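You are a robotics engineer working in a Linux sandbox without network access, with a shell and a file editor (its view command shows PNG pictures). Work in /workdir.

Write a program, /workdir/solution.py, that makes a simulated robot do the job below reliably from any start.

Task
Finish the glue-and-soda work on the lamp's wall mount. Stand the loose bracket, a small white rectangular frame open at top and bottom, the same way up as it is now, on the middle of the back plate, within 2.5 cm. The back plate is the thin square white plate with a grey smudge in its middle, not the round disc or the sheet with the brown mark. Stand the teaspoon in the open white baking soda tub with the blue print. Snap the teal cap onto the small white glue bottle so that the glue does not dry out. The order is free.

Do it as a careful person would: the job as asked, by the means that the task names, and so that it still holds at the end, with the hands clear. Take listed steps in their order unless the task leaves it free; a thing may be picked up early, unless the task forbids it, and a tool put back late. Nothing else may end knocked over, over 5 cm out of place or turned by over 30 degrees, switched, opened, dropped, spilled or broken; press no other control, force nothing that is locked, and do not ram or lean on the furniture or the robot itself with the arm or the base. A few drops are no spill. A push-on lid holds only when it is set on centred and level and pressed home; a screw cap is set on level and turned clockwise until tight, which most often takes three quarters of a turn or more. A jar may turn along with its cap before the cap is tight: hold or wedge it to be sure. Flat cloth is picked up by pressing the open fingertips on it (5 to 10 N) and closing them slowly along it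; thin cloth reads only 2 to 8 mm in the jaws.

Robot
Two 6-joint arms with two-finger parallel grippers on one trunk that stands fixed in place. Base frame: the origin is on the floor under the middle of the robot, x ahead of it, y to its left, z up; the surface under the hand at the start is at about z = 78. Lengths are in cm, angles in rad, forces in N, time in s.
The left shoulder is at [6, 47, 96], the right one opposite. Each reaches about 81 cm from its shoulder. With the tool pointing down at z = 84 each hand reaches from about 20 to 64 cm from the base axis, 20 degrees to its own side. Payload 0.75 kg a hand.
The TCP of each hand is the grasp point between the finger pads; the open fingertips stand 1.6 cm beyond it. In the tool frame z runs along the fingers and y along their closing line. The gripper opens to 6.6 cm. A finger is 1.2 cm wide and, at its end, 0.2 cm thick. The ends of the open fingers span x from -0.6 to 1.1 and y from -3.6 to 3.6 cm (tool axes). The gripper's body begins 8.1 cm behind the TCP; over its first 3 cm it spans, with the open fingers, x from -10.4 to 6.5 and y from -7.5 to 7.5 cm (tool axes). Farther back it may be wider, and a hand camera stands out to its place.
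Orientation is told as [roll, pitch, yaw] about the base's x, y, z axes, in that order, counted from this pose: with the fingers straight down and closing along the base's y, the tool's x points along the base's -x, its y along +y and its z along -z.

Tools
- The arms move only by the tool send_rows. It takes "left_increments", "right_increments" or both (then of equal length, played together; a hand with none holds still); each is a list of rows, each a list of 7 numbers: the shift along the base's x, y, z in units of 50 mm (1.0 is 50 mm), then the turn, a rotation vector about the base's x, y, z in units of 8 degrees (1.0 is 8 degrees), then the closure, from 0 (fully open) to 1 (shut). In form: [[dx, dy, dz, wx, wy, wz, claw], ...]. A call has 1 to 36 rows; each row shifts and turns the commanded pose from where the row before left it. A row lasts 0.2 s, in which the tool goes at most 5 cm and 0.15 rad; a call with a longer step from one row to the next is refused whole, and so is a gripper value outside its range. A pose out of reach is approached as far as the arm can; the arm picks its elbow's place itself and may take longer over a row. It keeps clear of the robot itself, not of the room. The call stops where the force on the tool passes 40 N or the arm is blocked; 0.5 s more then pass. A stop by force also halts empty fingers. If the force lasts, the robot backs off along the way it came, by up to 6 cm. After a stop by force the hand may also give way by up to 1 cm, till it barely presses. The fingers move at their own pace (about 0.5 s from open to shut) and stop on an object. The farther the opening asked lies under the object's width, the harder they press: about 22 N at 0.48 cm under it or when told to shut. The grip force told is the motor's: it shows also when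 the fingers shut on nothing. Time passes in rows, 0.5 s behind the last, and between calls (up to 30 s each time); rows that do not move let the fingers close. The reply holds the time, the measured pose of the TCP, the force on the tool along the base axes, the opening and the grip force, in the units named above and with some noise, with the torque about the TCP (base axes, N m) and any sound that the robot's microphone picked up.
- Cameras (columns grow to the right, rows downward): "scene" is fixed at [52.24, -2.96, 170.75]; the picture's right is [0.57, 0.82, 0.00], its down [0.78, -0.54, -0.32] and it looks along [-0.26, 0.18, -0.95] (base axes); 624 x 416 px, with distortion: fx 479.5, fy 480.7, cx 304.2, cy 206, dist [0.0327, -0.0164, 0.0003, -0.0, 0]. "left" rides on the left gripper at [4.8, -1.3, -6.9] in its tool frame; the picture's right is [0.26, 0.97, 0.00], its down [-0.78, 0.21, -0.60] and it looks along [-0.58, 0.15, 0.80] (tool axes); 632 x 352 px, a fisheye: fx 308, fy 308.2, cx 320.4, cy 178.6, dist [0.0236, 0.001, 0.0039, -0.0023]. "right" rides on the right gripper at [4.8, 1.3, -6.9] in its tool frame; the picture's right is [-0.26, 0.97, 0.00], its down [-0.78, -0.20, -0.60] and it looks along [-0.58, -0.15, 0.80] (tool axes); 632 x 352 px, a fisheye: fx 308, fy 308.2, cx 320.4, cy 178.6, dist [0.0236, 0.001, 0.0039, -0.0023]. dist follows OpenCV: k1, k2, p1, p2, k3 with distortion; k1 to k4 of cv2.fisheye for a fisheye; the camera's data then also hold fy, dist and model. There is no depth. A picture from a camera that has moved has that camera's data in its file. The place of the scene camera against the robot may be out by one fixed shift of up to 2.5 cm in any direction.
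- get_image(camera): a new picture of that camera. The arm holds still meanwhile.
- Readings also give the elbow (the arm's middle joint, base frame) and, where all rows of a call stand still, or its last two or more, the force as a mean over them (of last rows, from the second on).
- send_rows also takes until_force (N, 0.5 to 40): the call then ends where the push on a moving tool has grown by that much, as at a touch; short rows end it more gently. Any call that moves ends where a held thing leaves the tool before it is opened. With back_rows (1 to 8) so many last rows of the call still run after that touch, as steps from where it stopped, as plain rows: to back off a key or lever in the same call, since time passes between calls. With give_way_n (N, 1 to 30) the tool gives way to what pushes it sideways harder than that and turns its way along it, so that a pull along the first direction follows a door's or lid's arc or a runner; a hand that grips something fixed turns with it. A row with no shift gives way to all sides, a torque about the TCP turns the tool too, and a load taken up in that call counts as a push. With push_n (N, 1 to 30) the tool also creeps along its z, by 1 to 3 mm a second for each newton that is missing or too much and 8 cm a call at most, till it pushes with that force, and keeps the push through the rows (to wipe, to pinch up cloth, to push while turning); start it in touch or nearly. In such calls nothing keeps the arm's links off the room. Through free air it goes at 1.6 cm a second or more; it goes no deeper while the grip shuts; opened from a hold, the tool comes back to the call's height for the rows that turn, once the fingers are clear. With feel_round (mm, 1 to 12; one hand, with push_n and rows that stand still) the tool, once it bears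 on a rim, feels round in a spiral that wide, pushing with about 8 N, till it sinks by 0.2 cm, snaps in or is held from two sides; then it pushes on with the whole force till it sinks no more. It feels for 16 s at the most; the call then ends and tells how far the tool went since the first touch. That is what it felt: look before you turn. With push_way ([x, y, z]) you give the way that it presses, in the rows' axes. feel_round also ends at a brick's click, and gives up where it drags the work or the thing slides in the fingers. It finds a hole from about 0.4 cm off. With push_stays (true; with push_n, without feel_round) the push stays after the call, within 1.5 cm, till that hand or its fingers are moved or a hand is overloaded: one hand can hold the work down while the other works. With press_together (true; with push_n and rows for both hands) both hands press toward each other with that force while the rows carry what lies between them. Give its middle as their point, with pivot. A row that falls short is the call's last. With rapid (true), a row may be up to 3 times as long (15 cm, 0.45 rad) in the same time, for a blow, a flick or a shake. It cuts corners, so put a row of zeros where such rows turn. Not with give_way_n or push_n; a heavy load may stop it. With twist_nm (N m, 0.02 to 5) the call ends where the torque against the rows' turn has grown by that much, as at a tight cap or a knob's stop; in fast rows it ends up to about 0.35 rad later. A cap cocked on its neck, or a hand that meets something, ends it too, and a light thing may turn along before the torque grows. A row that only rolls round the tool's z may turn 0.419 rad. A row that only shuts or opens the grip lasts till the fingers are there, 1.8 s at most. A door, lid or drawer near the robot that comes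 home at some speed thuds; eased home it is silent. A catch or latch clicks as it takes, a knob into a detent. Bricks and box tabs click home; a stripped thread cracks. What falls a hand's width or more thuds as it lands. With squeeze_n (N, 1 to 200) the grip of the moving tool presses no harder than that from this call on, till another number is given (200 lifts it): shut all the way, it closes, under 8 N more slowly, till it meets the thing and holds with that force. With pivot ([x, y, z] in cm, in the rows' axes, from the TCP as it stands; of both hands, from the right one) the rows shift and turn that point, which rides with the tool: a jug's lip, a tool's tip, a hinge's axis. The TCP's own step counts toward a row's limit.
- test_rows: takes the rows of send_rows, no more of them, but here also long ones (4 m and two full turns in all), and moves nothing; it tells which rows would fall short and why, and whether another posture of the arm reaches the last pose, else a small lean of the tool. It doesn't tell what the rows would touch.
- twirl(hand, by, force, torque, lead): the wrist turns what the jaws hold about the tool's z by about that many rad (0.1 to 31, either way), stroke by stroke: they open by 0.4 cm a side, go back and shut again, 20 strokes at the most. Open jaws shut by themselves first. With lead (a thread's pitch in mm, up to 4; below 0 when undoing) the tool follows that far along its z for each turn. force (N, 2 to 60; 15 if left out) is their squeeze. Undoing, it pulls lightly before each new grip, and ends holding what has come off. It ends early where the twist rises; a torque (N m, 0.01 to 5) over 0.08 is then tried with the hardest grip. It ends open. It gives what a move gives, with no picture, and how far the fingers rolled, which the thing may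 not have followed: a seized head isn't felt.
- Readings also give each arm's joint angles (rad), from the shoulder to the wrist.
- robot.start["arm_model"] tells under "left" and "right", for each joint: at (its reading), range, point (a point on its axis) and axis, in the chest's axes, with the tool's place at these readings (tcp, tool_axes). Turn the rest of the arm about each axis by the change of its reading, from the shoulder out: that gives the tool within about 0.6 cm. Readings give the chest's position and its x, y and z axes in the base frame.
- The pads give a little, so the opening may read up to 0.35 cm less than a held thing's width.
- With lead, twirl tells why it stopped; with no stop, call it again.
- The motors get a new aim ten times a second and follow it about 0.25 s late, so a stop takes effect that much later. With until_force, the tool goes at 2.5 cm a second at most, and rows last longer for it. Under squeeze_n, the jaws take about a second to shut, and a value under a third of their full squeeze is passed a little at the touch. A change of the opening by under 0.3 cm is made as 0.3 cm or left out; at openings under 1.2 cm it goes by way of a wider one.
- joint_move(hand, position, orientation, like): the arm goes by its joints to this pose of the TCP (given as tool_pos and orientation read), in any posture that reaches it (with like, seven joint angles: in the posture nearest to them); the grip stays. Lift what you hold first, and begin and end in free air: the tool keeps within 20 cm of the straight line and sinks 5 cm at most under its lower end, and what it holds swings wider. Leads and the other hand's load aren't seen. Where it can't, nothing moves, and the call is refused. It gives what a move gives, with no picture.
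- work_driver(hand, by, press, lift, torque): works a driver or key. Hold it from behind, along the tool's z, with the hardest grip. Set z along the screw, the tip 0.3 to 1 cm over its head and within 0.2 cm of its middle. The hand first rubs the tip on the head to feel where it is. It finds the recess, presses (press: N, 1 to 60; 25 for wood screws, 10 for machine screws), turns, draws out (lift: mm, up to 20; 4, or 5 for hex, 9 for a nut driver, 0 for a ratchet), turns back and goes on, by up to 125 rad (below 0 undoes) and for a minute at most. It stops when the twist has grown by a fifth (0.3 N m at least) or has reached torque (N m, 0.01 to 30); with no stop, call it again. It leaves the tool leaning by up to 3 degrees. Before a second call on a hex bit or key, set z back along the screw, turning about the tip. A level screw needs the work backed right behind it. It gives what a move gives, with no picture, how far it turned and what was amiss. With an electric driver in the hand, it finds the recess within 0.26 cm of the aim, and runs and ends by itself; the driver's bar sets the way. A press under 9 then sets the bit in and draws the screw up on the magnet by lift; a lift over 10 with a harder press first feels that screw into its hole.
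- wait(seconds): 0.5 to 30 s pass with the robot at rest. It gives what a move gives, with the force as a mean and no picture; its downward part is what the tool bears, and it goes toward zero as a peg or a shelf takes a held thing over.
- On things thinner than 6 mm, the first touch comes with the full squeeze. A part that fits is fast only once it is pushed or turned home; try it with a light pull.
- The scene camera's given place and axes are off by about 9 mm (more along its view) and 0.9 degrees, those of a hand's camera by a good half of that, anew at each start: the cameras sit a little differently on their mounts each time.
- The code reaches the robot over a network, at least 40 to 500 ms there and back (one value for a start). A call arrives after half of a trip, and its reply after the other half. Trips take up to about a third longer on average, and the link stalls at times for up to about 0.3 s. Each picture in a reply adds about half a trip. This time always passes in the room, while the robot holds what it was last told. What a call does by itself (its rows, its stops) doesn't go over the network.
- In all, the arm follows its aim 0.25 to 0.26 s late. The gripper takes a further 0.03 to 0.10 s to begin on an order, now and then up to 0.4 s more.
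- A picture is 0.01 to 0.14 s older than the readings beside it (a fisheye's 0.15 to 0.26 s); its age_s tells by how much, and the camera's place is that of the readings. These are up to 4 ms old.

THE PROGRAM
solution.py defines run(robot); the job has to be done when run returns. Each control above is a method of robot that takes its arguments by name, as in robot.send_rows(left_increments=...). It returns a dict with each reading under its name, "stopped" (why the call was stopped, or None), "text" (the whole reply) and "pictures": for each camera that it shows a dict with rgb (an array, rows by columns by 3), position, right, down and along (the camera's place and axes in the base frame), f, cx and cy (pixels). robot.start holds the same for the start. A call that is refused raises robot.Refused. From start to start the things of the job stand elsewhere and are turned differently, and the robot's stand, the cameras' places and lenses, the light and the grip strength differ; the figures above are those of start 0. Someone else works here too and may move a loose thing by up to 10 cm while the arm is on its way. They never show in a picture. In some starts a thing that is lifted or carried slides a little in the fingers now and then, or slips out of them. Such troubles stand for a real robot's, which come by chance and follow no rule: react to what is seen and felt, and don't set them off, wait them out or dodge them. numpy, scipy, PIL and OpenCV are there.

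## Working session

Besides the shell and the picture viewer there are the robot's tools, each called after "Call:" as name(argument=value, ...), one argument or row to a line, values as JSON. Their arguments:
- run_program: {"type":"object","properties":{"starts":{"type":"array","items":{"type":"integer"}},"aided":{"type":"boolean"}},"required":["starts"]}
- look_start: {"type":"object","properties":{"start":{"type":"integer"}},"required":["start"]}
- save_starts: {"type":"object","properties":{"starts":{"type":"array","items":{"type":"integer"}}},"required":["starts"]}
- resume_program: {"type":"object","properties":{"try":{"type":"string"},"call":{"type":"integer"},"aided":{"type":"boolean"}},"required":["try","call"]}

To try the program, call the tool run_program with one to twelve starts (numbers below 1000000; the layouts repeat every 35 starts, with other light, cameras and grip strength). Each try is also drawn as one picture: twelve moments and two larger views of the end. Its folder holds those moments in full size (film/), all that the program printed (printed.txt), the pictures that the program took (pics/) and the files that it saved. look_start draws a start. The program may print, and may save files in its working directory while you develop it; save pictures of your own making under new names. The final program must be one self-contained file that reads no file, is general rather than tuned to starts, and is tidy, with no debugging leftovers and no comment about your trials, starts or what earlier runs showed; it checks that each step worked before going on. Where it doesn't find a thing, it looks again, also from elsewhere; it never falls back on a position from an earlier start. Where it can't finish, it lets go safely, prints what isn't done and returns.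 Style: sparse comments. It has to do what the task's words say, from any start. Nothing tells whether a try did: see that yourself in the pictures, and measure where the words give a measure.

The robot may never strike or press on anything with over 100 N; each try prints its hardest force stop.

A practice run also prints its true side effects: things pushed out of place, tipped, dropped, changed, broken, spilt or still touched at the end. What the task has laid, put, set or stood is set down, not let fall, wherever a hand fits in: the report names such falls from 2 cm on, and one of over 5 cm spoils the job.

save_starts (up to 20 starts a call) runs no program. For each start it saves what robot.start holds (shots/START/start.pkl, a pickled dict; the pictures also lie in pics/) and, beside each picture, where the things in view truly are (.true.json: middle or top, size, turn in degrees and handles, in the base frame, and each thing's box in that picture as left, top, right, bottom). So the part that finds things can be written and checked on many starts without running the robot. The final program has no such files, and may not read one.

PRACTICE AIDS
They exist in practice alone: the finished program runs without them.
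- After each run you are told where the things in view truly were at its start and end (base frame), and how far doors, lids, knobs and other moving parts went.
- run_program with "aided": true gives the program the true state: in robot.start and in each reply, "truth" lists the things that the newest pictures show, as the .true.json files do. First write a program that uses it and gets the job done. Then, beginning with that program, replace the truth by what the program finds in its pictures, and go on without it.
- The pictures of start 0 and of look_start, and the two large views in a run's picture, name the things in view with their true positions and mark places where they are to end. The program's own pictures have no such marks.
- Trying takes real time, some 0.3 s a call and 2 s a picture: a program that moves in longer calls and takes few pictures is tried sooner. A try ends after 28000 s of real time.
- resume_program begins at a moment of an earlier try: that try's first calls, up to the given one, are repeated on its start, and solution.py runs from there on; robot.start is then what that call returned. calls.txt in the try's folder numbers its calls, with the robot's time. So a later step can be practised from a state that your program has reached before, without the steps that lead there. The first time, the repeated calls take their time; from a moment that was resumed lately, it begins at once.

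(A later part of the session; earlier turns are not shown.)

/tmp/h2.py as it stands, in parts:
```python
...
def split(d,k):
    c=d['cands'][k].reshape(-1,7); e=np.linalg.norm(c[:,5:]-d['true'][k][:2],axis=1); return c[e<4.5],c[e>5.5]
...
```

```bash
cd /workdir && python3 - <<'EOF'
import glob,cv2,numpy as np
cols=[]
for s in (418,419,423,427,430):
    f=sorted(glob.glob(f'runs/034_start{s}/pics/*_scene.png'))[1:3]
    ims=[]
    for p in f:
        im=cv2.resize(cv2.imread(p)[136:,110:510],(320,224),interpolation=3)
        cv2.putText(im,f"{s} call {p.split('/')[-1][:3]}",(4,16),0,.5,(0,255,255),1); ims.append(im)
    cols.append(np.vstack(ims))
cv2.imwrite('/tmp/moved.png',np.hstack(cols))
EOF
cmp solution.py runs/034_start417/solution.py && echo "same as tested"; grep -nE "open\(|imread|imwrite|pickle|truth|np\.load|np\.save|TODO|debug" solution.py; grep -nE "^(import|from) " solution.py; grep -n "print(" solution.py; sed -n 1,14p solution.py; grep -n "#" solution.py
```

```text
same as tested
6:import cv2
7:import numpy as np
8:from scipy.spatial import cKDTree
9:from scipy.spatial.transform import Rotation
1377:            print(f'{job.task}: {trouble}')
1398:        print('done:' if job.thing.placed else 'NOT DONE:', job.task)
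"""Stands the bracket on the back plate, snaps the cap on the glue bottle and stands the spoon in the soda tub.

Things are found by fitting their outlines to the pictures. One Kalman filter holds their poses together with the
errors of the arms and cameras. Lengths are in cm, angles in rad, poses are 4 x 4 matrices.
"""
import cv2
import numpy as np
from scipy.spatial import cKDTree
from scipy.spatial.transform import Rotation

TABLE = 78.0
DEG = np.pi / 180
X, Y, Z = np.eye(3)
DOWN = np.diag([-1.0, 1.0, -1.0, 1.0])
15:PAD, TIP = 0.38, 1.5  # the middle of the finger pads along the tool's x, and the fingertips along its z
18:# Geometry
108:# Shapes. An outline runs anticlockwise as seen from the eye, the hull bounds a thing, the cloud covers its surface
109:# and the core shows its colour. A tint is how the tones of a picture change on leaving a thing of that colour.
115:    round, rests = False, [np.eye(4)]  # the ways it can rest on the table, the usual one first
242:# Pictures
346:                share = weight / (weight.sum() + 0.5 ** -2)  # blur may swell or shrink the whole outline a little
449:# The robot
501:    SLACK = np.array([0.003, 0.017, 0.005, 0.004, 0.004, 0.003])  # how far friction lets each joint trail
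558:        cost += 2 * ramp(joints[..., 2], 1, 0.55) ** 2  # in a stretched arm, friction reads as a large force
641:# What is where
643:GOOD = 0.3  # merit of a fit that counts as a sighting
644:AREA = (21, 69, -46, 50)  # the part of the table that is searched: x from, to, y from, to
645:PLATFORM = (19, 85)  # front and top of the robot's own stand
646:SPACE = grid(np.arange(28, 78, 1.5), np.arange(-45, 60, 1.5), TABLE + np.arange(1, 12, 2.5))  # where clutter may be
654:        self.last, self.mistakes = None, []  # where a hand last saw or left it, and where it was wrongly supposed
804:            if not self.viewer and thing.strayed(place) > 4:  # what lay there from the start is something else
981:# The jobs
1001:        low = ramp(spot[2] - TABLE, 0.85, 0.25)  # a low spot needs the fingertips right on the table
```

View /tmp/moved.png

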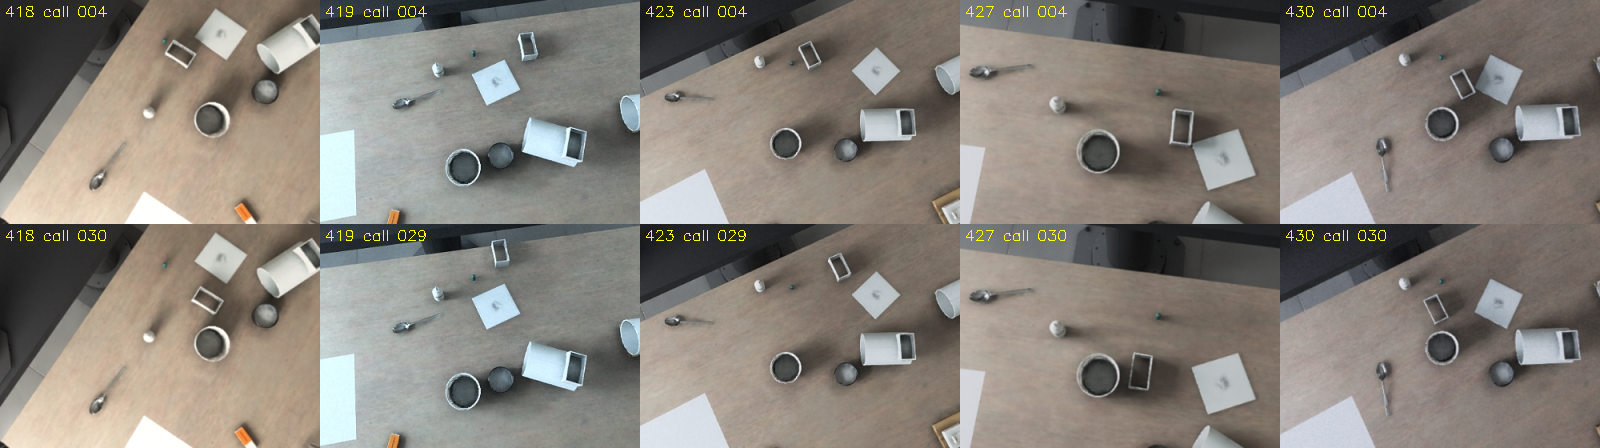

